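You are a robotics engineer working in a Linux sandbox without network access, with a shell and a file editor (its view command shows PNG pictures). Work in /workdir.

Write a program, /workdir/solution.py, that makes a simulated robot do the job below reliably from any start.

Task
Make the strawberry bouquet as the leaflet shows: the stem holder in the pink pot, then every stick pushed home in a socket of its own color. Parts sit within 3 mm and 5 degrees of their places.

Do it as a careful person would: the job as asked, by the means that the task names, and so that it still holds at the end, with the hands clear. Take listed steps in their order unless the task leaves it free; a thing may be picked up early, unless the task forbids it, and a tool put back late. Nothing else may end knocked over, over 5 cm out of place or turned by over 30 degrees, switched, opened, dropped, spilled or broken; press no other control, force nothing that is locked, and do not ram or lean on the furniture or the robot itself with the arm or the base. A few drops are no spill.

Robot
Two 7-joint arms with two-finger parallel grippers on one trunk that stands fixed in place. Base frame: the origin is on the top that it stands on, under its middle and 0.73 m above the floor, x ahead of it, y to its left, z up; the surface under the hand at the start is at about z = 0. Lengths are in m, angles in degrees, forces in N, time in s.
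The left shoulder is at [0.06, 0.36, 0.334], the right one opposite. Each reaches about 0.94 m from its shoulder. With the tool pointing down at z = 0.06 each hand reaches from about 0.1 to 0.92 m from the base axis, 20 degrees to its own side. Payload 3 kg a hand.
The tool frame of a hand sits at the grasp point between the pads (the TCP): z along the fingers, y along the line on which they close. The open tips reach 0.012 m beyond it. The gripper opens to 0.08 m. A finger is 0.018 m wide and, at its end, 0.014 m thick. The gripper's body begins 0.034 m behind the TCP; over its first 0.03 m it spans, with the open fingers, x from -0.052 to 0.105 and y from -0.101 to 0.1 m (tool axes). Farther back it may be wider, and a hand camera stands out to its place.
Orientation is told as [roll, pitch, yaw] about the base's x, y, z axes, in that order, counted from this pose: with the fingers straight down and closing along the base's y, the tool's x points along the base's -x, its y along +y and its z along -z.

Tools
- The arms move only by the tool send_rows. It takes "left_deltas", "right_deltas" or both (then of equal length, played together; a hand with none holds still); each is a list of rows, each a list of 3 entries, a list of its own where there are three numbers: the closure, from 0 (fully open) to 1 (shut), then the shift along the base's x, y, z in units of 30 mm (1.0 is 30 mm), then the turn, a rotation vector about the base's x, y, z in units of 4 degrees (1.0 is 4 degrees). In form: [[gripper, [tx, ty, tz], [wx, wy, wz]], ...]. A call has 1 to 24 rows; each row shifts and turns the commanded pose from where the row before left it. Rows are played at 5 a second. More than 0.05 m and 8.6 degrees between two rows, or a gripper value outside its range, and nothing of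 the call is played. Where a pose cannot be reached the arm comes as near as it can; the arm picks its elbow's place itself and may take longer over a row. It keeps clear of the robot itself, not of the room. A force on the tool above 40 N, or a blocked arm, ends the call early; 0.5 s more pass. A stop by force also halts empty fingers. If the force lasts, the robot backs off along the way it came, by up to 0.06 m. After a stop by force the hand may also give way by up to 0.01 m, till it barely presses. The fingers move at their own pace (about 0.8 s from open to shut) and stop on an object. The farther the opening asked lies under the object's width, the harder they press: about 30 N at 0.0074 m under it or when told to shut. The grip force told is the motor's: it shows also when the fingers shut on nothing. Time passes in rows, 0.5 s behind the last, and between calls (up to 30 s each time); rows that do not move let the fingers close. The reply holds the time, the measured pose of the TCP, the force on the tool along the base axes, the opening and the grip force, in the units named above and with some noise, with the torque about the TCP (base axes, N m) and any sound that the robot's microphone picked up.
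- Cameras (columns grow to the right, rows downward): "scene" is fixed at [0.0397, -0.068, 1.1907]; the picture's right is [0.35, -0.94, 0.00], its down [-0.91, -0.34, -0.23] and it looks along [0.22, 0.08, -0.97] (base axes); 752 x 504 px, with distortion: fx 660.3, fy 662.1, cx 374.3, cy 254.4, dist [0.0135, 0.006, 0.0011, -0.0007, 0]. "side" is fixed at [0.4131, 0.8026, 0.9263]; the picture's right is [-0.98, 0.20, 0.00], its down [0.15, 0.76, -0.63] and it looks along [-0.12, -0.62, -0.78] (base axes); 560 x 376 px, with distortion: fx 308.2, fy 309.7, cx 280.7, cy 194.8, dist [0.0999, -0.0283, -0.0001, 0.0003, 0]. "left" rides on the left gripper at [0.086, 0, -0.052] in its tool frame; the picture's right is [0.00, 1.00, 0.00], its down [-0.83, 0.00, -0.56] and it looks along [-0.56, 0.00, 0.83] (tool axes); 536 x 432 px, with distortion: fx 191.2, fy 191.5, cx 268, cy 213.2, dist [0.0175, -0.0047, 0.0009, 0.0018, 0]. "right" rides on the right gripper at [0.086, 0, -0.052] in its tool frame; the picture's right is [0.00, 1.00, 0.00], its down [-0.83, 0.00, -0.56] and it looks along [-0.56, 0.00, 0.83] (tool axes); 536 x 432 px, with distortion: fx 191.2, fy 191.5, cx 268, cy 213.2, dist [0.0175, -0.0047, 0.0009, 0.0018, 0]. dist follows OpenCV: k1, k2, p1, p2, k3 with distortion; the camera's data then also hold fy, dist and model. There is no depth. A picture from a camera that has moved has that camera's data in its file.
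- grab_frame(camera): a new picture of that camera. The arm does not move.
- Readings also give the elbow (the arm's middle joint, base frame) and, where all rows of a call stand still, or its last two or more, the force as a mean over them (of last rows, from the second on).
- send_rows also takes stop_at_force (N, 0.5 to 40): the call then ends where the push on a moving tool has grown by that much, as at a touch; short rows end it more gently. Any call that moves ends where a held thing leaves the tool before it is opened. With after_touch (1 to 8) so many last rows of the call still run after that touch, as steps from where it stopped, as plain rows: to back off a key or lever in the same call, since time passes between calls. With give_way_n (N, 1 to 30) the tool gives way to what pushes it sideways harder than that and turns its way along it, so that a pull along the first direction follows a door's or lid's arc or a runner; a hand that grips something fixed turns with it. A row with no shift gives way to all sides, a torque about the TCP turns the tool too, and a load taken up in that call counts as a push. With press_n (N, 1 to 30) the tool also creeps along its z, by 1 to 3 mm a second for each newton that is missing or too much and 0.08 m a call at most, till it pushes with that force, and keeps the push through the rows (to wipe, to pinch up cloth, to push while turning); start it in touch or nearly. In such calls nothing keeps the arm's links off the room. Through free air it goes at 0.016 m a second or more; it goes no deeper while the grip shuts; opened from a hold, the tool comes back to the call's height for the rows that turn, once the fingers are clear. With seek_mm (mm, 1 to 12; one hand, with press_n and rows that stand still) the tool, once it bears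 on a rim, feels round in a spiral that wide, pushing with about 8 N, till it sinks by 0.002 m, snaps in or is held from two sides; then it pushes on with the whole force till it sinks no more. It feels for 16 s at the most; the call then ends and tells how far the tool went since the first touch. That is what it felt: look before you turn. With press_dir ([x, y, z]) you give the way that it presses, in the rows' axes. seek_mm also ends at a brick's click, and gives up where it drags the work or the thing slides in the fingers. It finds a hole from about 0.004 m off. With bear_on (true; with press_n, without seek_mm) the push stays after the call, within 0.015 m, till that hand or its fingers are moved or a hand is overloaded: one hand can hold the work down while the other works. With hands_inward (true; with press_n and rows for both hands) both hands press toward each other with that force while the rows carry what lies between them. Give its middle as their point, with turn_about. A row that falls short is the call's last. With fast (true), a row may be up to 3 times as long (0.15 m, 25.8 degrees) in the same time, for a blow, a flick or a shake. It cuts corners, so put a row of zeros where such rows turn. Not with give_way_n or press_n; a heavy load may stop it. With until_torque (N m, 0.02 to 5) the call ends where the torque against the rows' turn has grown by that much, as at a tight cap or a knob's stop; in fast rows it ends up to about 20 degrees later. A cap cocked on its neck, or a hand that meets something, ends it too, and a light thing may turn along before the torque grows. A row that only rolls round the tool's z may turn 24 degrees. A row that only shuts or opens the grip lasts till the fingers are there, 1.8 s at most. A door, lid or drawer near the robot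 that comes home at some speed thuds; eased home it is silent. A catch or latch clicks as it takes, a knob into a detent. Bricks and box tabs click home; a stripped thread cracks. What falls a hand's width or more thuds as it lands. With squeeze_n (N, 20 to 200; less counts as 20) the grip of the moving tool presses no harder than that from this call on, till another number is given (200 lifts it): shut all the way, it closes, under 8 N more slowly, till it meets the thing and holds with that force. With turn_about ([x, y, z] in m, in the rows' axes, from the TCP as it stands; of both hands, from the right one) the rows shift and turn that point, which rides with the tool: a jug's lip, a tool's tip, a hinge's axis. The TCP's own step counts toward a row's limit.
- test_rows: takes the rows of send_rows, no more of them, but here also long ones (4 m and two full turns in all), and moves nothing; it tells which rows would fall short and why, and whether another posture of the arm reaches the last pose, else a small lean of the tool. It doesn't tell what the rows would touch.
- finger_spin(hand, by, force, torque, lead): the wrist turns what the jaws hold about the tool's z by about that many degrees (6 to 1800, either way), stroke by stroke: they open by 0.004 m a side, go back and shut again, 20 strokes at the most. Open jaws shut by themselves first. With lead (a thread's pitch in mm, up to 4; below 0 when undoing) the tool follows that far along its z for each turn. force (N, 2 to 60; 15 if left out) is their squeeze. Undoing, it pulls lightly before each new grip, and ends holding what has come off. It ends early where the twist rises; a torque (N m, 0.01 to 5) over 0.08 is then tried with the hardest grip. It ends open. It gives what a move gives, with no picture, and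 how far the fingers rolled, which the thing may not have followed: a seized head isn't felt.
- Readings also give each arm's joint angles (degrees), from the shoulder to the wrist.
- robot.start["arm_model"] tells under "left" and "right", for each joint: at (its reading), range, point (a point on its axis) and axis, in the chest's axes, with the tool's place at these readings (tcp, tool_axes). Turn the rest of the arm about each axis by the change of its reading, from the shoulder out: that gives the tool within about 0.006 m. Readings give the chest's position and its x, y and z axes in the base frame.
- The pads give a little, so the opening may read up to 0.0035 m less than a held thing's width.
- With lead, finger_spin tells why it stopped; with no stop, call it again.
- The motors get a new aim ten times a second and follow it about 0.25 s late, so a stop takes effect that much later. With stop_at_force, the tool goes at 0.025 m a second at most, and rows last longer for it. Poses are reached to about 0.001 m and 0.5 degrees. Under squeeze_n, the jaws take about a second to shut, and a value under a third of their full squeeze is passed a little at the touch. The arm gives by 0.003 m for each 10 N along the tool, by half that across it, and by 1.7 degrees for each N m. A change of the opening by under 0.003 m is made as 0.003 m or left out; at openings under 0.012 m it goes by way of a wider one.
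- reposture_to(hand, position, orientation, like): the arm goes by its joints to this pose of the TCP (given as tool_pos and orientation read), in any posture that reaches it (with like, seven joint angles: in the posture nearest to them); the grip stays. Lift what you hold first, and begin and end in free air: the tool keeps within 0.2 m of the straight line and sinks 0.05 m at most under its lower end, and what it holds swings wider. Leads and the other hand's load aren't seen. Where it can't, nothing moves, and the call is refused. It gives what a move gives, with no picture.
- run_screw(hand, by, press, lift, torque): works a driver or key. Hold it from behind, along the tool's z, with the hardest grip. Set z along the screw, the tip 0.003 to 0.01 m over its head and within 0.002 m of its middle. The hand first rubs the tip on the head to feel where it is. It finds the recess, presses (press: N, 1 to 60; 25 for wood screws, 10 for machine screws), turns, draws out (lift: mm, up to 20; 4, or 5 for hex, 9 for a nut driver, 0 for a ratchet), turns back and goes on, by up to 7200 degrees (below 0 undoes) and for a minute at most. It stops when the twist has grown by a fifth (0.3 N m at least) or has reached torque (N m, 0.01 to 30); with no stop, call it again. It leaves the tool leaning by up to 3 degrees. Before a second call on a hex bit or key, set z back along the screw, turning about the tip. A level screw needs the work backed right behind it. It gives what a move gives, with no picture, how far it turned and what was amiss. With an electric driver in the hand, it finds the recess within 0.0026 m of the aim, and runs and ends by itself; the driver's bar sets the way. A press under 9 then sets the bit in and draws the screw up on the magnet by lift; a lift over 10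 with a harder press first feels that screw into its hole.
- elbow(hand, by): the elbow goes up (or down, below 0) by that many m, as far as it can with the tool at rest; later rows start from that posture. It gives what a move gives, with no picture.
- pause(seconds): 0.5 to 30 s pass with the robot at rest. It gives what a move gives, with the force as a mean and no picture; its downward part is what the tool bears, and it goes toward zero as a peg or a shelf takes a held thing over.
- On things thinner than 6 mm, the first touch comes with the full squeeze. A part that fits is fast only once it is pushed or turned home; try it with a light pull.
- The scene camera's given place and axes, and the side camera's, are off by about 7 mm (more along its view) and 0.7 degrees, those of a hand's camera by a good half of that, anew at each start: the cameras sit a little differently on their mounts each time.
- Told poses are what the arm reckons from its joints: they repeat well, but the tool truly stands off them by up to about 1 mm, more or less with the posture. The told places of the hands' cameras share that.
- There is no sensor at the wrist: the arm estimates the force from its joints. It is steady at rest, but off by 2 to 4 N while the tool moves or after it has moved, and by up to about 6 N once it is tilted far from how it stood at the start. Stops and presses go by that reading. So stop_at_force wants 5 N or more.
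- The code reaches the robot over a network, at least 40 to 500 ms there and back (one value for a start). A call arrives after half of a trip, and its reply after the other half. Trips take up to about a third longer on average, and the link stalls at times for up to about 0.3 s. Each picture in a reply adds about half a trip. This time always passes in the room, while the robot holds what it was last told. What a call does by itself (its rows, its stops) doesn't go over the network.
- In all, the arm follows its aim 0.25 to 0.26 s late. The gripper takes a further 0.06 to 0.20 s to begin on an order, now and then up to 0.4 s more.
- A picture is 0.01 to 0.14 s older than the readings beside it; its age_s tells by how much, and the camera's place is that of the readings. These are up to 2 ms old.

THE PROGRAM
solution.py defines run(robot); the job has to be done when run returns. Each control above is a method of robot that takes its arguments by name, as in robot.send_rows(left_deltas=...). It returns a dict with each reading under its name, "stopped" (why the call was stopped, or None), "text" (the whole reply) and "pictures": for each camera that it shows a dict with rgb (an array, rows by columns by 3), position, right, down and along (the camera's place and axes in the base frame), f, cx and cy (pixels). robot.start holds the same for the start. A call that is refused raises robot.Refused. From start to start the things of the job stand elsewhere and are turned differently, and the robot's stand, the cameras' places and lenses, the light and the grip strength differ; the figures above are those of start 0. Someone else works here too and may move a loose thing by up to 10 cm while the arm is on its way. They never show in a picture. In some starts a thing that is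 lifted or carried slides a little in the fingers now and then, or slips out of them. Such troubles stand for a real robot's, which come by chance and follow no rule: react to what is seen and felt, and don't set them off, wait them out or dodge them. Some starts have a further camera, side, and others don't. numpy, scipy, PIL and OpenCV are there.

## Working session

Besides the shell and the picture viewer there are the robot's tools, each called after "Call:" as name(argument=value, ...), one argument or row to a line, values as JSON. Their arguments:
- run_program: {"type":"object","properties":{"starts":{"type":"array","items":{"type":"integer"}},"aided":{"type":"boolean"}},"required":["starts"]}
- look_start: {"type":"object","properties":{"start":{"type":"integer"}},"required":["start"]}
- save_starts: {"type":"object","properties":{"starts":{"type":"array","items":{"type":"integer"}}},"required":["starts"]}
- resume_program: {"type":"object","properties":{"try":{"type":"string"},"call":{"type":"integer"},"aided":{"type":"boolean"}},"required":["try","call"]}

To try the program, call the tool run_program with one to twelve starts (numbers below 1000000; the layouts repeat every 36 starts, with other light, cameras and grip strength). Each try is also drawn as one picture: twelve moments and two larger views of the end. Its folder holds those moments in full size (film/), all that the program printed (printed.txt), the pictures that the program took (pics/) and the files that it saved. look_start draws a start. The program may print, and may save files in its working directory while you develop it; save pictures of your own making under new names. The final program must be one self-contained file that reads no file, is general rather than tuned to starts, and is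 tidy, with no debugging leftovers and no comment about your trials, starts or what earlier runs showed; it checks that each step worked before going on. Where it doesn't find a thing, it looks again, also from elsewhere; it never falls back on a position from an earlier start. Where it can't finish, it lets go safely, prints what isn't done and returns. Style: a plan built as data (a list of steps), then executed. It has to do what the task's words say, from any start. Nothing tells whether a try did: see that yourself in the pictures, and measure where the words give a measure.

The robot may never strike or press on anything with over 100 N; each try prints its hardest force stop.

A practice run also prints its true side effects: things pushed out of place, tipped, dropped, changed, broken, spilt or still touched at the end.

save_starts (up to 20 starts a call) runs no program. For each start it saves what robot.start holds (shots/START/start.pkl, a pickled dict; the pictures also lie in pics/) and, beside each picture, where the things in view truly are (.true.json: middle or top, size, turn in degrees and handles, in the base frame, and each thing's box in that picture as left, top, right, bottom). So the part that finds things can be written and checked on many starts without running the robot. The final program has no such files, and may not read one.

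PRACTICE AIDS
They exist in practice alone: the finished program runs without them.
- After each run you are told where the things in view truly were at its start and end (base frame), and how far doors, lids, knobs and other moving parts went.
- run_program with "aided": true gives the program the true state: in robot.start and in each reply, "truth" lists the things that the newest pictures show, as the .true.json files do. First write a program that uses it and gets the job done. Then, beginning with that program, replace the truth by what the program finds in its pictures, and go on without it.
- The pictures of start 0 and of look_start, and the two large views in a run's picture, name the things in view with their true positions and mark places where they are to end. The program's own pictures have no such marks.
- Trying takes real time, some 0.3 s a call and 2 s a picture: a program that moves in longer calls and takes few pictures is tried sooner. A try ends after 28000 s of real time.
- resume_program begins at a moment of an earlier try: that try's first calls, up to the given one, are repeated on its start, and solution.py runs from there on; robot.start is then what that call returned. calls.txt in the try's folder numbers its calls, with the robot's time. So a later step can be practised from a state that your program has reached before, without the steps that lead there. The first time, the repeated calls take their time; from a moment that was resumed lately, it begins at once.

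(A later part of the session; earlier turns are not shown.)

```bash
cd /workdir; cat src/f_motion.py src/g_work.py
```

```text
# ---------------------------------------------------------------------------- keeping clear

POLE = np.vstack([balls(np.linspace([0, 0, 0.1], [-0.17, 0, 0.8], 24), 0.028),
                  balls(np.linspace([-0.08, 0, 0.065], [0.06, 0, 0.065], 8), 0.042), balls([0, 0, 0.02], 0.055)])
LINK_MARGIN = 12 * MM


class Clearance:
    """Tells how clear one arm, with what it holds, stays of the table's things and the other arm."""

    def __init__(self, arm, table, things, opening, other_arm, held=None):
        self.arm, self.table, self.opening, self.held = arm, table, opening, held
        self.things = things
        self.other_arm, self.bulky = other_arm, np.vstack([POLE, other_arm])
        self.tree = cKDTree(things[:, :3])

    def near(self, points, reach):
        low, high = points.reshape(-1, 3).min(0) - reach, points.reshape(-1, 3).max(0) + reach
        things = np.vstack([self.things, self.bulky])
        return things[((things[:, :3] > low - things[:, 3:]) & (things[:, :3] < high + things[:, 3:])).all(1)]

    def to_things(self, some):
        distance, index = self.tree.query(some[..., :3], k=2, distance_upper_bound=some[..., 3].max() + 0.07)
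        radius = np.append(self.things[:, 3], 0)[index]
        return np.minimum((distance - radius).min(-1) - some[..., 3], 0.05).min(-1)

    def hand(self, tools, opening, way_in=0.0, shut_to=None):
        """Gaps of the fingers and of the gripper's body."""
        corners = place(tools, both_fingers(FINGER_CORNERS, opening)), place(tools, BODY_CORNERS)
        gaps = hand_gaps(tools, opening, self.near(np.concatenate(corners, 1), 0.04 + way_in), way_in, shut_to)
        return [np.minimum(gap, self.table.fixed_gap(points).min(1)) for gap, points in zip(gaps, corners)]

    def load(self, tools):
        """Gap of the held thing."""
        if self.held is None:
            return np.ones(len(tools))
        held = place_balls(tools, self.held)
        fixed = (self.table.fixed_gap(held[..., :3]) - held[..., 3]).min(-1)
        return np.minimum(np.minimum(self.to_things(held), ball_gap(held, self.bulky)), fixed)

    def links(self, postures):
        """Gap of the arm's links, less the margin that they need."""
        frames = self.arm.frames(postures)
        links = self.arm.link_balls(frames)
        moving = links[:, LINK_OF_BALL >= 2]
        hand = place_balls(frames[:, 7], BODY_BALLS[::2] if self.held is None
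                           else np.vstack([BODY_BALLS[::2], self.held[::3]]))
        trunk = np.concatenate([links[:, LINK_OF_BALL <= 1], np.broadcast_to(self.arm.foot, (len(links), 3, 4))], 1)
        return np.min([self.to_things(moving), ball_gap(moving, self.bulky), ball_gap(hand, self.other_arm),
                       (self.table.fixed_gap(moving[..., :3]) - moving[..., 3]).min(-1),
                       ball_gap(np.concatenate([links[:, -9:], hand], 1), trunk) + 8 * MM,
                       ball_gap(hand, links[:, 9:17])], 0) - LINK_MARGIN

    def free(self, postures):
        """The least of all gaps, for postures in free air."""
        tools = self.arm.tool(postures)
        return np.min([*self.hand(tools, self.opening), self.load(tools), self.links(postures) + LINK_MARGIN], 0)

    def postures_for(self, tools, near=None, step=8 * DEG, most=3):
        """Clear postures for the tool poses, a few for each: (index of the pose, posture, cost)."""
        index, postures = self.arm.solve(tools, step)
        cost = self.arm.strain(postures)
        if near is not None:
            cost = cost + 0.05 * ((postures - near) ** 2).sum(1)
        order = np.lexsort((cost, index))
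        index, postures, cost = index[order], postures[order], cost[order]
        rank = np.arange(len(index)) - np.searchsorted(index, index)
        keep = np.zeros(len(index), bool)
        for ranks in ((0, 2, 4), range(6, 16, 2), range(16, 60, 2)):
            enough = np.bincount(index[keep], minlength=len(tools)) >= most
            tried = np.nonzero(np.isin(rank, ranks) & ~enough[index])[0]
            if len(tried):
                gap = self.links(postures[tried])
                keep[tried] = gap > 0
                cost[tried] += np.exp(-np.maximum(gap, 0) / 0.01)
        return index[keep], postures[keep], cost[keep]

    def route(self, start, goal):
        """Waypoints, the goal last, between which the joints can move evenly; None if none are found."""
        ends = np.array([start, goal])
        end_gaps = self.free(ends)

        def passable(a, b):
            coarse = np.linspace(a, b, 5)
            postures = np.linspace(b, a, int(self.arm.apart(coarse[1:], coarse[:-1]).sum() / 0.015) + 2, endpoint=False)
            for some in (postures[::5], postures):
                away = self.arm.apart(some[:, None], ends)
                needed = (end_gaps - 0.2 * np.abs(end_gaps) - MM + 6 * margin * away).min(1)
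                if (self.free(some) < np.minimum(needed, margin)).any():
                    return False
            return True

        for margin, attempts in ((0.022, 120), (0.012, 300), (0.006, 500)):
            path = [start, goal] if passable(start, goal) else self.search(ends, passable, attempts)
            if path:
                short = [0]
                while short[-1] < len(path) - 1:
                    short.append(next(j for j in range(len(path) - 1, short[-1], -1)
                                      if j == short[-1] + 1 or passable(path[short[-1]], path[j])))
                return [path[j] for j in short[1:]]
        return None

    def search(self, ends, passable, attempts):
        """Grows paths from both ends, first by straight moves of the hand and then at random, until two meet."""
        random, paths = np.random.default_rng(attempts), [[[end]] for end in ends]
        outward = np.sign(self.arm.shoulder[1])
        escapes = [(side, self.arm.follow(ends[side], shifted(self.arm.tool(ends[side]), np.array(shift)), step=0.03))
                   for shift in ((0, 0, 0.06), (0, 0, 0.13), (0.06, 0, 0.1), (0.15, 0, 0.12), (0.1, 0.1 * outward, 0.1))
                   for side in (0, 1)]
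        aims = [(side, trail[-1]) for side, trail in escapes if trail is not None] + [(0, rest_posture(self.arm))]
        for attempt in range(attempts):
            if attempt < len(aims):
                side, aim = aims[attempt]
            else:
                side = attempt % 2
                aim = paths[side][random.integers(len(paths[side]))][-1]
                aim = aim + random.choice([0, 0.2]) * (rest_posture(self.arm) - aim) + random.normal(0, random.uniform(0.05, 0.4), 7)
                aim = np.clip(aim, self.arm.low + 4 * DEG, self.arm.high - 4 * DEG)
            own, other = (sorted(some, key=lambda path: norm(path[-1] - aim))[:2] for some in (paths[side], paths[1 - side]))
            grown = next((path + [aim] for path in own if passable(path[-1], aim)), None)
            if grown:
                paths[side].append(grown)
                met = next((path for path in other if passable(aim, path[-1])), None)
                if met:
                    return (grown + met[::-1])[::1 - 2 * side]
        return None


def rest_posture(arm):
    """Hand high above the arm's own side, and the shoulder turned so that it leaves most room for the other arm."""
    return np.array([50, -5, -47, 92, 0, 95, 5] if arm.name == "right" else [-50, -5, 60, 92, 0, 95, 10]) * DEG


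# ---------------------------------------------------------------------------- driving the robot

EMPTY = 1.2 * MM  # the opening under which the fingers have nothing between them


class Hand:
    """One arm of the robot: its pose, its grip and its camera."""

    def __init__(self, driver, name):
        self.driver, self.name = driver, name
        self.arm = Arm(name, driver.robot.start)
        self.closure = 1 - self.opening / FULL_OPENING
        self.mount = invert(self.tool) @ camera_frame(driver.robot.start["pictures"][name])
        self.held = None  # the thing in the fingers, with its frame in the tool's

    def reading(self, key):
        return np.array(self.driver.readings[f"{self.name}_{key}"], float)

    @property
    def tool(self):
        turn = Rotation.from_euler("xyz", self.reading("orientation"), degrees=True)
        return pose(self.reading("tool_pos"), turn.as_matrix() @ TOOL_DOWN)

    @property
    def posture(self):
        return self.reading("joint angles") * DEG * self.arm.sense

    @property
    def opening(self):
        return float(self.reading("opening"))

    @property
    def holds(self):
        return self.held is not None and self.opening > EMPTY

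    @property
    def load(self):
        """The held thing, in the base frame."""
        return self.held.at(self.tool @ self.held.frame)

    def tool_of(self, view):
        """The tool's pose when its camera took the picture."""
        return view.told @ invert(self.mount)

    def take(self, thing, frame):
        """Notes that the fingers have closed on the thing, which has this frame in the tool's."""
        self.held = Stick(thing.kind, frame) if thing.kind else make_holder(frame)
        self.held.hinge, self.held.leeway = invert(frame), leeway([2, 1, 2], [3, 5, 3])

    def balls(self):
        own = self.arm.balls(self.posture, self.opening)
        return own if self.held is None else np.vstack([own, self.load.balls()])

    def send(self, rows, **options):
        rows = [[float(np.clip(self.closure, 0, 1)), (shift / 0.03).tolist(), (turn / (4 * DEG)).tolist()]
                for shift, turn in rows]
        return self.driver.call("send_rows", **{f"{self.name}_deltas": rows}, **options)

    def move(self, goal, step=0.015, **options):
        """A straight move.  Returns why it stopped early, or None."""
        shift, turn = offset(self.tool, goal)
        count = int(np.ceil(max(norm(shift) / step, norm(turn) / (5 * DEG), 1)))
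        for first in range(0, count, 24):
            stopped = self.send([(shift / count, turn / count)] * min(24, count - first), **options)
            if stopped:
                return stopped
        return None

    def grip(self, opening, squeeze=200):
        if abs(opening - self.opening) > 1.5 * MM:
            self.closure = 1 - opening / FULL_OPENING
            self.send([(np.zeros(3), np.zeros(3))], squeeze_n=squeeze)

    def swing(self, posture):
        """An even move of the joints, in parts short enough to stay near a straight line."""
        start = self.posture
        for parts in range(1, 12):
            steps = np.linspace(start, posture, 8 * parts + 1)
            points = self.arm.tool(steps)[:, :3, 3]
            arcs = np.array([points[8 * i:8 * i + 9] for i in range(parts)])
            bulge = norm(arcs - np.linspace(arcs[:, 0], arcs[:, -1], 9, axis=1)).max()
            dip = (arcs[:, [0, -1], 2].min(1) - arcs[..., 2].min(1)).max()
            if bulge < 0.08 and dip < 0.025 and np.abs(posture - start).max() < parts * 100 * DEG:
                break
        for target in steps[8::8]:
            tool = self.arm.tool(target)
            turn = Rotation.from_matrix(tool[:3, :3] @ TOOL_DOWN).as_euler("xyz", degrees=True)
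            stopped = self.driver.call("reposture_to", hand=self.name, position=tool[:3, 3].tolist(),
                                       orientation=turn.tolist(), like=(target / DEG * self.arm.sense).tolist())
            if stopped:
                return stopped
            if self.arm.apart(self.posture, target) > 0.05:
                return "the arm took another posture"
        return None


# Where each hand's camera stands in a survey: x, y and which way it is turned.
STATIONS = {"left": [(0.42, 0.53, -10), (0.28, 0.49, 20), (0.27, 0.31, 0), (0.42, 0.30, -50), (0.41, 0.12, -80),
                     (0.24, 0.14, -30), (0.34, 0.0, 30)],
            "right": [(0.42, -0.40, 10), (0.27, -0.38, 0), (0.24, -0.20, 25), (0.42, -0.20, 60), (0.41, -0.01, 90),
                      (0.22, -0.04, 40), (0.35, 0.08, -20)]}
SURVEY_HEIGHT = 0.295
SEEN = 0.25  # the evidence from which on a thing counts as seen


def aimed_cameras(spots, target, yaws):
    """Tool poses that put the camera on the spots, looking at the target."""
    along = unit(target - spots)
    down = unit(across(heading(yaws), along))
    return pose(spots, np.stack([np.cross(down, along), down, along], -1)) @ invert(CAMERA_MOUNT)


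class Workplace:
    """The robot, together with what it knows of the table."""

    def __init__(self, robot):
        self.robot, self.readings = robot, robot.start
        self.hands = {name: Hand(self, name) for name in HANDS}
        self.cameras = {name: Camera() for name in HANDS}
        self.random = np.random.default_rng(0)
        self.table = Table(*green_extent([View(picture, Camera()) for picture in robot.start["pictures"].values()]))

    def call(self, control, **arguments):
        try:
            self.readings = getattr(self.robot, control)(**arguments)
        except self.robot.Refused as refusal:
            return f"refused: {refusal}"
        return self.readings["stopped"]

    def other(self, hand):
        return self.hands[OTHER[hand.name]]

    def clearance(self, hand, things=None):
        return Clearance(hand.arm, self.table, self.table.obstacles() if things is None else things, hand.opening,
                         self.other(hand).balls(), hand.held and hand.held.balls())

    def travel(self, hand, posture, things=None):
        if hand.arm.apart(hand.posture, posture) < 8 * MM:
            return
        route = self.clearance(hand, things).route(hand.posture, posture)
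        if route is None:
            raise Detour(f"the {hand.name} hand has no clear way")
        for waypoint in route:
            stopped = hand.swing(waypoint)
            if stopped:
                raise (Detour if stopped.startswith("refused") else Setback)(f"the {hand.name} hand was held up: {stopped}")

    def park(self, hand, things=None):
        self.travel(hand, rest_posture(hand.arm), things)

    def go_to_any(self, hand, tools, costs, things=None):
        """Goes to the cheapest of the tool poses that is in free air and can be reached.  Tells if there was one."""
        clear = self.clearance(hand, things)
        roomy = np.nonzero(np.min([*clear.hand(tools, hand.opening), clear.load(tools)], 0) > 12 * MM)[0]
        index, postures, strain = clear.postures_for(tools[roomy], hand.posture, 10 * DEG, 1)
        for posture in postures[np.argsort(0.5 * strain + costs[roomy[index]])[:12:4]]:
            with suppress(Detour):
                self.travel(hand, posture, things)
                return True
        return False

    def look(self, hand, without=None):
        """A picture from the hand's camera, less its own gripper."""
        view = View(self.robot.grab_frame(camera=hand.name)["pictures"][hand.name], self.cameras[hand.name])
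        view.hide_gripper(hand.tool_of(view), hand.opening)
        loads = [some.load.balls() for some in self.hands.values() if some.held and some is not without]
        view.bodies = np.vstack([POLE, self.other(hand).arm.balls(self.other(hand).posture, self.other(hand).opening),
                                 hand.balls()[:15], *loads])
        return view

    def look_from(self, hand, spot, target, yaw, things):
        """A picture from the nearest viewpoint that can be reached, or None."""
        toward_middle = -np.sign(spot[1])
        changes = grid([0, -0.04, 0.04], np.array([0, 0.05, 0.1]) * toward_middle, [0, 0.03, 0.06, 0.1, 0.15, 0.2],
                       np.array([0, -25, 25, -55, 55, -90, 90]) * DEG)
        tools = aimed_cameras(spot + changes[:, :3], target, yaw + changes[:, 3])
        if not self.go_to_any(hand, tools, 15 * norm(changes[:, :3]) + 0.5 * np.abs(changes[:, 3]), things):
            return None
        view = self.look(hand)
        view.paint_balls(view.open, view.bodies, MM)
        return view

    def survey(self):
        """Looks over the whole table, from places that differ a little each time, and models it anew."""
        things, views = np.vstack([self.table.obstacles(), self.table.unseen()]), []
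        for hand in sorted(self.hands.values(), key=lambda hand: hand.held is not None):
            self.park(hand)
        for hand in self.hands.values():
            for x, y, yaw in STATIONS[hand.name] + self.random.uniform(-1, 1, (7, 3)) * [0.02, 0.02, 20]:
                target = self.table.middle + [x, y, 0]
                views.append(self.look_from(hand, target + EZ * SURVEY_HEIGHT, target, yaw * DEG, things))
            self.park(hand, things)
        self.table = read_table([view for view in views if view], [hand.held for hand in self.hands.values() if hand.held])

    def shown(self, thing, view, twin=None):
        """The picture, less the parts where the robot or other things hide this one."""
        return view.clear_for(twin or thing, np.vstack([self.table.obstacles(thing), view.bodies]))

    def stands(self, stick, view):
        """Fits a stick that was just pushed home to the picture, and tells if it leans no more than its socket allows."""
        view, upright = self.shown(stick, view), stick.axis
        fit([stick], [view], (7, 4, 2.5, 1.5))
        return evidence(stick, view) > SEEN and angle_between(stick.axis, upright) < 6 * DEG

    def spot(self, thing, view, *guesses):
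        """A twin of the thing where the picture shows it, near its frame or the guessed ones; or None.

        An arm's told pose is off by some millimetres, differently in each posture, so a hand is
        steered by where its own camera shows a thing from close by.
        """
        trials = {}
        for frame in guesses or [thing.frame]:
            trial = thing.at(frame).loosened(leeway([4, 4, 3], [2, 2, 4] if thing.kind else [0.3, 0.3, 2]))
            shown = self.shown(thing, view, trial)
            fit([trial], [shown], (7, 4, 2.5, 1.5))
            trials[trial] = evidence(trial, shown) * (1 if trials else 1.15)
        best = max(trials, key=trials.get)
        return best if trials[best] > SEEN else None

    def refit_hold(self, hand, view, reaches):
        """The held thing fitted to the picture, and the picture with its place told in the tool's frame."""
        view, trial = view.relative_to(hand.tool_of(view)), hand.held.at(hand.held.frame)
        fit([trial], [view], reaches)
        return trial, view

    def measure_hold(self, hand):
        """Finds out where the held stick's tip is, by looking at it before bare table."""
        things = np.vstack([self.table.obstacles(), POLE, *(some.arm.foot for some in self.hands.values())])
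        for _ in range(3):
            scale = self.random.uniform(0, 1, (600, 1))
            shifts, turns = (self.random.normal(0, size, (600, 3)) * scale for size in (0.1, 0.5))
            tools = pose(hand.tool[:3, 3] + shifts, Rotation.from_rotvec(turns).as_matrix() @ hand.tool[:3, :3])
            eyes, tips = place(tools, np.array([hand.mount[:3, 3], hand.held.tip])).swapaxes(0, 1)
            rays = unit(tips - eyes)
            reach = eyes[:, 2] / np.maximum(-rays[:, 2], 0.01)
            spots = eyes[:, None] + rays[:, None] * (reach[:, None] * np.linspace(0.3, 1, 20))[..., None]
            room = Clearance(None, self.table, things, 0, things[:0]).to_things(np.pad(spots, ((0, 0), (0, 0), (0, 1))))
            bare = (rays[:, 2] < -0.55) & (room > 0.025) & self.table.inside(spots[:, -1], 0.1) & (spots[:, -1, 0] > 0.15)
            costs = 10 * norm(shifts) + 2 * norm(turns) - 30 * room
            if bare.any() and self.go_to_any(hand, tools[bare], costs[bare]):
                trial, view = self.refit_hold(hand, self.look(hand), (10, 6, 3, 2, 1.5))
                if evidence(trial, view) > SEEN and shows_tip(view, trial):
                    hand.held.frame = trial.frame
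                    return
        raise Setback(f"the stick in the {hand.name} hand cannot be made out")

    def has_slid(self, hand, view, by_tip):
        trial, view = self.refit_hold(hand, view, (4, 2.5, 1.5))
        if by_tip and shows_tip(view, trial) and norm(trial.tip - hand.held.tip) > 2.5 * MM:
            return True
        return evidence(trial, view) > evidence(hand.held, view) + 0.2
```

```bash
cd /workdir; cat src/h_plan.py
```

```text
# ---------------------------------------------------------------------------- ways to do things

RUN_UP = 70 * MM  # straight part before a grasp
BACK_OFF = 38 * MM  # straight part after letting go
STAGING = 12 * MM  # height of a stick's tip over its socket where the straight part begins
LIFT = 0.11
RELEASE = 7 * MM  # how far each finger moves to let go in free air
PLANTING_ANGLES = np.arange(-30, 41, 10) * DEG
HAND_OVER_COST = 3.0
IMPOSSIBLE = 100.0  # a cost from which on a way is not taken
# A grasp is set by: distance below the head, angle of the tip from the fingers toward the camera, roll round the
# stick, skew of the pads, how far the fingers stop short, how far they stand aside, and their play on either side.
GRASP_UNITS = np.array([MM, DEG, DEG, DEG, MM, MM, MM])
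HEAD_LIMITS = np.array([[0, -115, -360, -65, 0, -3, 3.5], [0, 115, 360, 65, 7, 3, 8]]) * GRASP_UNITS
SHAFT_LIMITS = np.array([[32, -150, -360, -15, 0, -5, 4.5], [140, 150, 360, 15, 9, 5, 9]]) * GRASP_UNITS


@dataclass(eq=False)
class Grasps:
    """Tool poses in a thing's frame, one or a stack of them."""
    tool: np.ndarray
    width: np.ndarray
    opening: np.ndarray
    cost: np.ndarray
    settings: np.ndarray

    def __getitem__(self, index):
        return Grasps(*(column[index] for column in vars(self).values()))

    def __add__(self, more):
        return Grasps(*map(np.concatenate, zip(vars(self).values(), vars(more).values())))

    @property
    def on_head(self):
        return self.settings[..., 0] == 0


@dataclass(eq=False)
class Way:
    """A tool pose that a hand can get to on a straight line from a posture."""
    hand: Hand
    tool: np.ndarray
    posture: np.ndarray
    cost: float
    choice: int
    thing: Thing = None
    grasp: Grasps = None
    exit: list = None
    socket: int = None

    def shift_for(self, seen):
        """How far the grasp has to shift to meet the thing where it is seen."""
        return (seen.frame @ self.grasp.tool)[:3, 3] - self.tool[:3, 3]

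    def suits(self, seen):
        return norm(self.shift_for(seen)) < 9 * MM and angle_between(seen.axis, self.thing.axis) < 9 * DEG


def stick_grasps(kind, settings):
    on_head = settings[:, :1] == 0
    settings = np.where(on_head, np.clip(settings, *HEAD_LIMITS), np.clip(settings, *SHAFT_LIMITS))
    below, angle, roll, skew, short, aside, play = settings.T
    on_head = on_head[:, 0]
    np.minimum(below, kind.length - 5 * MM, out=below)
    if kind.flat:
        roll[on_head] = np.round(roll[on_head] / (np.pi / 2)) * np.pi / 2
        skew[on_head & (np.abs(np.sin(roll)) < 0.5)] = 0
    tools = pose(np.outer(-below, EZ), spin(2, roll) @ spin(1, -angle) @ TOOL_DOWN @ spin(2, skew))
    points = place(invert(tools[on_head]), HEART if kind.flat else BERRY)
    touching = [side * points[..., 1:2] > (side * points[..., 1:2]).max(1, keepdims=True) - MM for side in (1, -1)]
    one, two = ((points * near).sum(1) / near.sum(1) for near in touching)
    middle, width = np.zeros((len(tools), 3)), np.full(len(tools), 2 * SHAFT_RADIUS)
    middle[on_head], width[on_head] = (one + two) / 2, np.ptp(points[..., 1], axis=1)
    cost = ((below - 42 * MM) / 0.04) ** 2 + ((np.abs(angle) - np.pi / 2) / 0.7) ** 2 + (skew / 0.2) ** 2 + 0.3 * (angle < 0)
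    cost[on_head] = (angle_between(one - two, EY) / 0.25) ** 4 + np.abs(skew[on_head])
    cost += tight(10 * MM - short + 2 * MM * on_head, 3 * MM) + tight(play - np.abs(aside), 3 * MM) + (aside / 0.008) ** 2
    return Grasps(tools @ pose(middle + np.outer(aside, EY) - np.outer(short, EZ)), width, width + 2 * play, cost, settings)


def rolls_of(kind, step):
    """The turns about its shaft that leave a stick looking the same."""
    return np.arange(0, 360, 180 if kind.flat else step) * DEG


def head_grasps(kind, rolls=None, plays=(5 * MM, 8 * MM)):
    rolls = rolls_of(kind, 15) if rolls is None else rolls
    return stick_grasps(kind, grid([0], PLANTING_ANGLES, rolls, [0], [4 * MM], [0], plays))


def shaft_grasps(kind):
    return stick_grasps(kind, grid(np.arange(40, kind.length / MM - 8, 15), [-110, -90, -70, 70, 90, 110],
                                   np.arange(0, 360, 15), [0], [2], [0], [9]) * GRASP_UNITS)


def holder_grasps():
    """From above, by the middle socket."""
    turns = np.arange(0, 360, 7.5) * DEG
    return Grasps(pose(EZ * 47 * MM, spin(2, turns) @ TOOL_DOWN), *np.outer([16 * MM, 32 * MM, 0], np.ones(len(turns))),
                  np.zeros((len(turns), 7)))


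def clear_of(thing, grasps):
    """Those of the grasps whose open hand comes in without touching the thing."""
    fingers, body = hand_gaps(grasps.tool, grasps.opening, thing.filling, RUN_UP)
    return grasps[(fingers > 0.5 * MM) & (body > 3 * MM)]


def backed(tools, distance=RUN_UP):
    return tools @ pose(-EZ * distance)


def along_path(path, step):
    return np.vstack([np.linspace(a, b, int(norm(b - a) / step) + 2) for a, b in zip([np.zeros(3)] + path, path)])


def tight(gap, scale):
    return 3 * np.minimum(np.exp(np.minimum(-gap / scale, 3)), 2 + np.abs(gap) / scale * 0.5)


def tightness(fingers, body):
    """A cost for small gaps of the fingers and of the gripper's body."""
    return tight(fingers, 3 * MM) + tight(body, 6 * MM) + IMPOSSIBLE * ((fingers < MM) | (body < 2 * MM))


def cost_of(way):
    return way.cost if way else IMPOSSIBLE


def cheapest(ways):
    return min(ways, key=cost_of, default=None)


def thinned(costs):
    """The possible choices, cheapest first, and ever fewer of the dearer ones."""
    order = np.argsort(costs)[:(costs < IMPOSSIBLE).sum()]
    ranks = np.unique((1.02 ** np.arange(400) - 1) // 0.02).astype(int)
    return order[ranks[ranks < len(order)]]


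def exits(thing, others):
    """Ways to take the thing out of its place without moving others: lists of shifts."""
    if thing.kind and thing.standing:
        return [[thing.axis * LIFT]]
    ahead = unit(across(thing.axis, EZ)) if thing.kind else thing.frame[:3, 0]
    ways = [spin(2, turn * DEG) @ ahead for turn in (0, 90, -90, 180, 45, -45, 135, -135)]
    paths = [[EZ * LIFT]] + [[(way + EZ * rise) * length, way * length + EZ * LIFT]
                             for length in (0.02, 0.045, 0.08) for rise in (1, 0.15) for way in ways]
    own = thing.balls()
    near = [some[norm(some[:, :3] - thing.position) < 0.25] for some in (other.balls() for other in others)]
    trees = [(cKDTree(some[:, :3]), np.append(some[:, 3], 0)) for some in near if len(some)]

    def gap(shifts, tree, radii):
        distance, index = tree.query(own[:, :3] + shifts[:, None], distance_upper_bound=0.06)
        return (distance - radii[index] - own[:, 3]).min()

    allowed = [min(gap(np.zeros((1, 3)), *tree), MM) - 1.5 * MM for tree in trees]
    clear = (path for path in paths if all(gap(along_path(path, 2 * MM), *tree) > least for tree, least in zip(trees, allowed)))
    return list(itertools.islice(clear, 4))


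def anyhow(hand, grasps):
    return 0.0


def for_laying_down(hand, grasps):
    """Only a stick that is held from its side can be laid down."""
    return IMPOSSIBLE * (np.abs(np.abs(grasps.settings[:, 1]) - np.pi / 2) > 50 * DEG)


class Planner:
    """Looks for ways on the model of the table, with the idle arm at rest."""

    def __init__(self, table, hands, shunned):
        self.table, self.hands, self.shunned = table, hands, shunned
        self.random = np.random.default_rng(len(shunned))

    def clearance(self, hand, things, held=None):
        idle = self.hands[OTHER[hand.name]].arm
        return Clearance(hand.arm, self.table, things, 0.05, idle.balls(rest_posture(idle), 0.05), held)

    def best_way(self, hand, clear, tools, costs, moves):
        """The cheapest of the tool poses from which the arm can make moves(choice).

        These are lists of poses; the first list leads, backwards, to where the approach begins.
        """
        for tool in self.shunned:
            costs = costs + 5 * np.exp(-(norm(tools[:, :3, 3] - tool[:3, 3]) / 0.015) ** 2
                                       - ((tools[:, :3, :3] - tool[:3, :3]) ** 2).sum((1, 2)) / 0.4)
        order, best = thinned(costs), None
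        for batch in np.array_split(order, len(order) // 30 + 1):
            if len(batch) == 0 or costs[batch[0]] + 0.3 > cost_of(best):
                break
            index, postures, strain = clear.postures_for(tools[batch])
            totals = costs[batch[index]] + 0.6 * strain
            for i in np.argsort(totals)[:40]:
                choice = batch[index[i]]
                if totals[i] > cost_of(best):
                    break
                trails = [hand.arm.follow(postures[i], *move, step=0.02) for move in moves(choice)]
                if trails and all(trail is not None for trail in trails) and clear.links(np.vstack(trails)).min() > -3 * MM:
                    best = Way(hand, tools[choice], trails[0][-1], totals[i], choice)
        return best

    def pick(self, thing, going_on, others=None):
        """The best way to pick the thing up, or None.  going_on(hand, grasps) is the cost of what follows."""
        others = [other for other in (others or self.table.things()) + self.table.next_door if other is not thing]
        paths, things = exits(thing, others), np.vstack([other.balls() for other in others])
        if not paths:
            return None
        clear = {hand: self.clearance(hand, things) for hand in self.hands.values()}
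        room = Clearance(None, self.table, things, 0, np.vstack([hand.arm.foot for hand in clear]))

        def rated(grasps):
            grasps = clear_of(thing, grasps[(thing.frame @ grasps.tool)[:, 2, 2] < -0.25])
            tools = thing.frame @ grasps.tool
            gaps = room.hand(tools, grasps.opening, RUN_UP, grasps.width)
            return replace(grasps, cost=grasps.cost + 0.7 * (1 + tools[:, 2, 2]) + tightness(*gaps))

        def best_of(grasps):
            tools = thing.frame @ grasps.tool

            @cache
            def exit_for(choice):
                return next((path for path in paths if tightness(*room.hand(
                    shifted(tools[choice], along_path(path, 8 * MM)), grasps.width[choice])).max() < IMPOSSIBLE), None)

            def moves(choice):
                path = exit_for(choice)
                return [[backed(tools[choice])], shifted(tools[choice], np.array(path))] if path else []

            way = cheapest([self.best_way(hand, clear[hand], tools, grasps.cost + going_on(hand, grasps), moves)
                            for hand in clear])
            return way and replace(way, thing=thing, grasp=grasps[way.choice], exit=exit_for(way.choice))

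        if not thing.kind:
            return best_of(rated(holder_grasps()))
        grasps = rated(head_grasps(thing.kind) + shaft_grasps(thing.kind))
        found = best_of(grasps)
        if found and found.grasp.cost < 2.5:
            return found
        for limits in (HEAD_LIMITS, SHAFT_LIMITS):
            some = rated(stick_grasps(thing.kind, self.grasps_from_above(thing, limits, 1500)))
            for spread in (0.4, 0.25, 0.15, 0.1):
                luck = self.random.gumbel(0, 8 * spread, len(some.cost))
                seeds = np.repeat(some.settings[np.argsort(some.cost % IMPOSSIBLE - luck)[:80]], 6, 0)
                noise = self.random.normal(0, spread, seeds.shape) * [30, 20, 20, 30, 5, 5, 4] * GRASP_UNITS
                some += rated(stick_grasps(thing.kind, seeds + noise * (limits[0] < limits[1])))
            grasps += some
        return best_of(grasps)

    def near_pot(self, stick):
        return norm(stick.balls()[:, :2] - self.table.pot.position[:2]).min() < 0.19

    def later(self, stick, kinds, going_on):
        """The cost of picking the stick up when it is the last of its kind, and the bouquet has these kinds."""
        rank = KINDS.index(stick.kind)
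        staying = [thing for thing in self.table.things() if not thing.kind or KINDS.index(thing.kind) > rank]
        return cost_of(self.pick(stick, going_on, staying + self.table.bouquet(kinds)))

    def most_pressing(self, things, going_on):
        """The way to pick one of the things that is easy now, or that will only get harder; or None."""
        def rank(way):
            stick = way.thing
            if not (stick.kind and self.near_pot(stick) and len(ways) > 1):
                return way.cost
            return 2 * way.cost - min(self.later(stick, KINDS[:KINDS.index(stick.kind) + 1], going_on), way.cost + 15)
        ways = list(filter(None, (self.pick(thing, going_on) for thing in things)))
        return min(ways, key=rank, default=None)

    def fenced_in(self, kind):
        """The way to pick a stick of a later kind that this kind would put out of reach, or None."""
        rank = KINDS.index(kind)
        for stick in self.table.waiting():
            if KINDS.index(stick.kind) > rank and self.near_pot(stick):
                later = self.later(stick, KINDS[:rank + 1], anyhow)
                way = self.pick(stick, for_laying_down) if later > 12 else None
                if cost_of(way) < later - 5:
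                    return way
        return None

    def blocker(self, things, going_on):
        """The way to pick a stick that lies in the way of one of the things, or None."""
        def distance(stick):
            return min(ball_gap(stick.balls()[None], thing.balls())[0] for thing in things if thing is not stick)

        def frees(stick):
            others = [other for other in self.table.things() if other is not stick]
            return any(self.pick(thing, going_on, others) for thing in things if thing is not stick)

        near = sorted((stick for stick in self.table.waiting() if stick not in things and distance(stick) < 0.1), key=distance)
        for stick in sorted(near[:6], key=lambda stick: not frees(stick)):
            way = self.pick(stick, for_laying_down) or self.pick(stick, anyhow)
            if way:
                return way
        return None

    def grasps_from_above(self, stick, limits, count):
        """Random settings for grasps that come more or less from above."""
        settings = self.random.uniform(limits[0], np.minimum(limits[1], [stick.kind.length] + [9] * 6), (count, 7))
        up, side = stick.frame[2, :3], self.random.choice([-1, 1], count)
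        lean = self.random.normal(0, 1, (2, count)) * self.random.choice([4, 12, 30], (2, count)) * DEG
        settings[:, 1] = side * (np.arccos(up[2]) + lean[0])
        settings[:, 2] = np.arctan2(-side * up[1], -side * up[0]) + lean[1]
        return settings

    def plantings(self, kind, holds, home, things):
        """The tool poses that put a stick home, and for each of the holds the best way of each hand."""
        homes = home @ pose(axes=spin(2, rolls_of(kind, 7.5)))
        rise, opening = home[:3, 2] * (SOCKET_DEPTH + STAGING), kind.thickness + 10 * MM
        clear = {hand: self.clearance(hand, things) for hand in self.hands.values()}
        room = Clearance(None, self.table, things, 0, np.vstack([hand.arm.foot for hand in clear]))
        for hold in holds:
            tools = homes @ invert(hold)
            costs = tightness(*room.hand(tools, opening, BACK_OFF))
            for share in (0.5, 1):
                gaps = tightness(*room.hand(shifted(tools, rise * share), opening - 8 * MM))
                costs += np.where(gaps < IMPOSSIBLE, 0.2 * gaps, gaps)

            def way_for(hand, tools=tools, costs=costs):
                return self.best_way(hand, clear[hand], tools, costs, lambda choice: (
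                    [shifted(tools[choice], rise)], [backed(tools[choice], BACK_OFF)]))
            yield way_for

    def plant(self, hand, urgency):
        """The best way to push the held stick home, or None; urgency is a rebate for each socket."""
        ways, things = [], self.table.obstacles()
        for socket in self.table.free_sockets(hand.held.kind):
            way = next(self.plantings(hand.held.kind, [hand.held.frame], self.table.home(socket), things))(hand)
            ways.append(way and replace(way, socket=socket, cost=way.cost - urgency.get(socket, 0)))
        return cheapest(ways)

    def holder_turn(self):
        """How to turn the holder in the pot, so that its hardest outer socket is as easy as can be."""
        table, outer = copy.copy(self.table), KINDS[-1]
        table.sticks, table.holder = [], make_holder(pose())
        holds = invert(head_grasps(outer, [0], [0]).tool)[::-2]

        def hardness(socket, things, enough):
            least = IMPOSSIBLE
            for way_for, hand in itertools.product(self.plantings(outer, holds, table.home(socket), things), self.hands.values()):
                least = min(least, cost_of(way_for(hand)))
                if least < enough:
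                    break
            return least

        worst = {}
        for turn in np.arange(0, 90, 7.5) * DEG:
            table.holder.frame = pose(table.pot.position + EZ * HOLDER_SEAT, spin(2, turn))
            table.sticks = table.bouquet(KINDS[:-1])
            things, limit, worst[turn] = table.obstacles(), min(worst.values(), default=np.inf), 0
            for socket in sorted(table.free_sockets(outer), key=lambda socket: table.home(socket)[0, 3]):
                if worst[turn] < limit:
                    worst[turn] = max(worst[turn], hardness(socket, things, max(worst[turn], 2)))
        return min(worst, key=worst.get)

    def seat(self, hand, turn):
        """The best way to set the held holder into the pot, or None."""
        seats = pose(self.table.pot.position + EZ * HOLDER_SEAT, spin(2, turn + np.arange(4) * np.pi / 2))
        tools, clear = seats @ invert(hand.held.frame), self.clearance(hand, self.table.obstacles())
        return self.best_way(hand, clear, tools, tightness(*clear.hand(tools, 0.03, RUN_UP)),
                             lambda choice: [[shifted(tools[choice], EZ * RUN_UP)]])

    def lay_down(self, hand, count=6000):
        """The best way to put the held thing on a free spot of the table, or None."""
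        table, thing, uniform = self.table, hand.held, self.random.uniform
        spots = table.middle + uniform([0.17, -0.46, 0], [0.46, 0.5, 0], (count, 3))
        lean = uniform(78, 102, count) * DEG if thing.kind else np.zeros(count)
        tools = pose(spots, spin(2, uniform(0, 7, count)) @ spin(1, lean) @ spin(2, uniform(0, 7, count))) @ invert(thing.frame)
        tools = tools[tools[:, 2, 2] < -0.55][:1200]
        load, fingers = place_balls(tools, thing.balls()), place(tools, both_fingers(FINGER_CORNERS, hand.opening))
        lowest = np.minimum((load[..., 2] - load[..., 3]).min(1), fingers[..., 2].min(1) - MM)
        tools = shifted(tools, np.outer(MM - lowest, EZ))
        load, middles = place_balls(tools, thing.balls()), (tools @ thing.frame)[:, :3, 3]
        clear = self.clearance(hand, table.obstacles())
        room, from_pot = clear.to_things(load), norm(load[..., :2] - table.pot.position[:2]).min(1)
        costs = (middles[:, 2] / (4 * MM) + 2 * tools[:, 2, 2] + tight(room - 0.02, 0.012) + IMPOSSIBLE * (room < 4 * MM)
                 + tight(from_pot - 0.17, 0.02) + tight(ball_gap(load, np.vstack([clear.bulky, hand.arm.foot])) - 0.04, 0.02)
                 + tightness(np.ones(len(tools)), clear.hand(tools, hand.opening + 0.014, RUN_UP)[1]))
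        return self.best_way(hand, clear, tools, costs, lambda choice: (
            [shifted(tools[choice], EZ * RUN_UP)], [backed(tools[choice], BACK_OFF)]))

    def hand_over(self, giver, going_on, count=5000):
        """The best ways for the giver and for the other hand to meet, or None."""
        taker, stick, random = self.hands[OTHER[giver.name]], giver.held, self.random
        grasps = clear_of(stick, head_grasps(stick.kind, plays=[8 * MM]) + shaft_grasps(stick.kind))
        takes = stick.frame @ grasps.tool
        swept = place_balls(backed(pose(), np.array([[0], [0.025], [0.05]])), hand_balls(giver.opening + 2 * RELEASE))
        gaps = hand_gaps(takes, grasps.opening, np.vstack([hand_balls(giver.opening), *swept]), RUN_UP, grasps.width)
        costs = (grasps.cost + going_on(taker, grasps) + tightness(gaps[0] - MM, gaps[1] - 4 * MM) + 0.5 * takes[:, 2, 0])
        choices = random.choice(np.argsort(costs)[:60], count)
        choices = choices[costs[choices] < IMPOSSIBLE]
        gives = pose(axes=Rotation.from_quat(random.normal(size=(len(choices), 4))).as_matrix())
        meetings = self.table.middle * [1, 0.5, 0] + random.uniform([0.32, -0.12, 0.26], [0.5, 0.12, 0.4], (len(choices), 3))
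        gives = shifted(gives, meetings - (gives @ stick.frame)[:, :3, 3])
        tools = {giver: gives, taker: gives @ takes[choices]}
        costs = costs[choices] + sum(2 * (1 - tools[hand][:, :3, 2] @ unit([0.2, -hand.arm.shoulder[1], -0.4] * np.array([0.4, 1, 1])))
                                     for hand in tools)
        some = np.argsort(costs)[:400]
        things, postures, clear = self.table.obstacles(), {}, {}
        for hand in tools:
            clear[hand] = self.clearance(hand, things, stick.balls() if hand is giver else None)
            gap = np.min([*clear[hand].hand(tools[hand][some], 0.05, RUN_UP), clear[hand].load(tools[hand][some])], 0)
            some = some[gap > 0.02]
            index, found, strain = clear[hand].postures_for(tools[hand][some], most=1)
            order = np.argsort(-strain)
            postures[hand] = dict(zip(some[index[order]], zip(found[order], strain[order])))
            some = some[np.unique(index)]
        totals = {i: costs[i] + 0.6 * sum(postures[hand][i][1] for hand in tools) for i in some}
        for i in sorted(totals, key=totals.get):
            trails = {hand: hand.arm.follow(postures[hand][i][0], backed(tools[hand][i]), step=0.02) for hand in tools}
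            if any(trail is None or clear[hand].links(trail).min() < 0 for hand, trail in trails.items()):
                continue
            if all(ball_gap(hand.arm.link_balls(hand.arm.frames(trails[hand])),
                            other.arm.balls(trails[other][0], 0.05)).min() > 0.02 for hand, other in (tools, list(tools)[::-1])):
                return (Way(giver, tools[giver][i], trails[giver][0], totals[i], i),
                        Way(taker, tools[taker][i], trails[taker][-1], totals[i], i, grasp=grasps[choices[i]]))
        return None


class Outlook:
    """What it will cost to get a stick of one kind home, by the hand that has it and by how it holds it."""

    def __init__(self, planner, kind):
        table, hands = planner.table, list(planner.hands.values())
        holds, things = invert(head_grasps(kind, [0], [0]).tool), table.obstacles()
        sockets = table.free_sockets(kind)
        costs = np.array([[[cost_of(way_for(hand)) for hand in hands]
                           for way_for in planner.plantings(kind, holds, table.home(socket), things)] for socket in sockets])
        # The hardest sockets come first, while they have the fewest neighbours.
        rebates = 1.5 * np.minimum(costs.min((1, 2)), 12)
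        costs = np.where(costs < IMPOSSIBLE, costs - rebates[:, None, None], 2 * IMPOSSIBLE).min(0)
        self.kind, self.possible = kind, costs.min() < IMPOSSIBLE
        self.urgency = dict(zip(sockets, rebates + costs.min()))
        self.direct = {hand.name: costs[:, i] - costs.min() for i, hand in enumerate(hands)}

    def handing_on(self, hand, on_head):
        """The cost if the stick has to change hands first."""
        own, other = self.direct[hand.name].min(), self.direct[OTHER[hand.name]].min()
        return np.minimum(own + 2 * HAND_OVER_COST, other + np.where(on_head, 3, 1) * HAND_OVER_COST)

    def going_on(self, hand, grasps):
        _, angle, roll, skew = grasps.settings.T[:4]
        straight = grasps.on_head & (np.abs(skew) < 12 * DEG) & (np.abs(np.sin(roll)) * self.kind.flat < 0.5)
        direct = np.interp(angle * 0.999, PLANTING_ANGLES, self.direct[hand.name], IMPOSSIBLE, IMPOSSIBLE)
        return np.minimum(np.where(straight, direct, IMPOSSIBLE), self.handing_on(hand, grasps.on_head))
```

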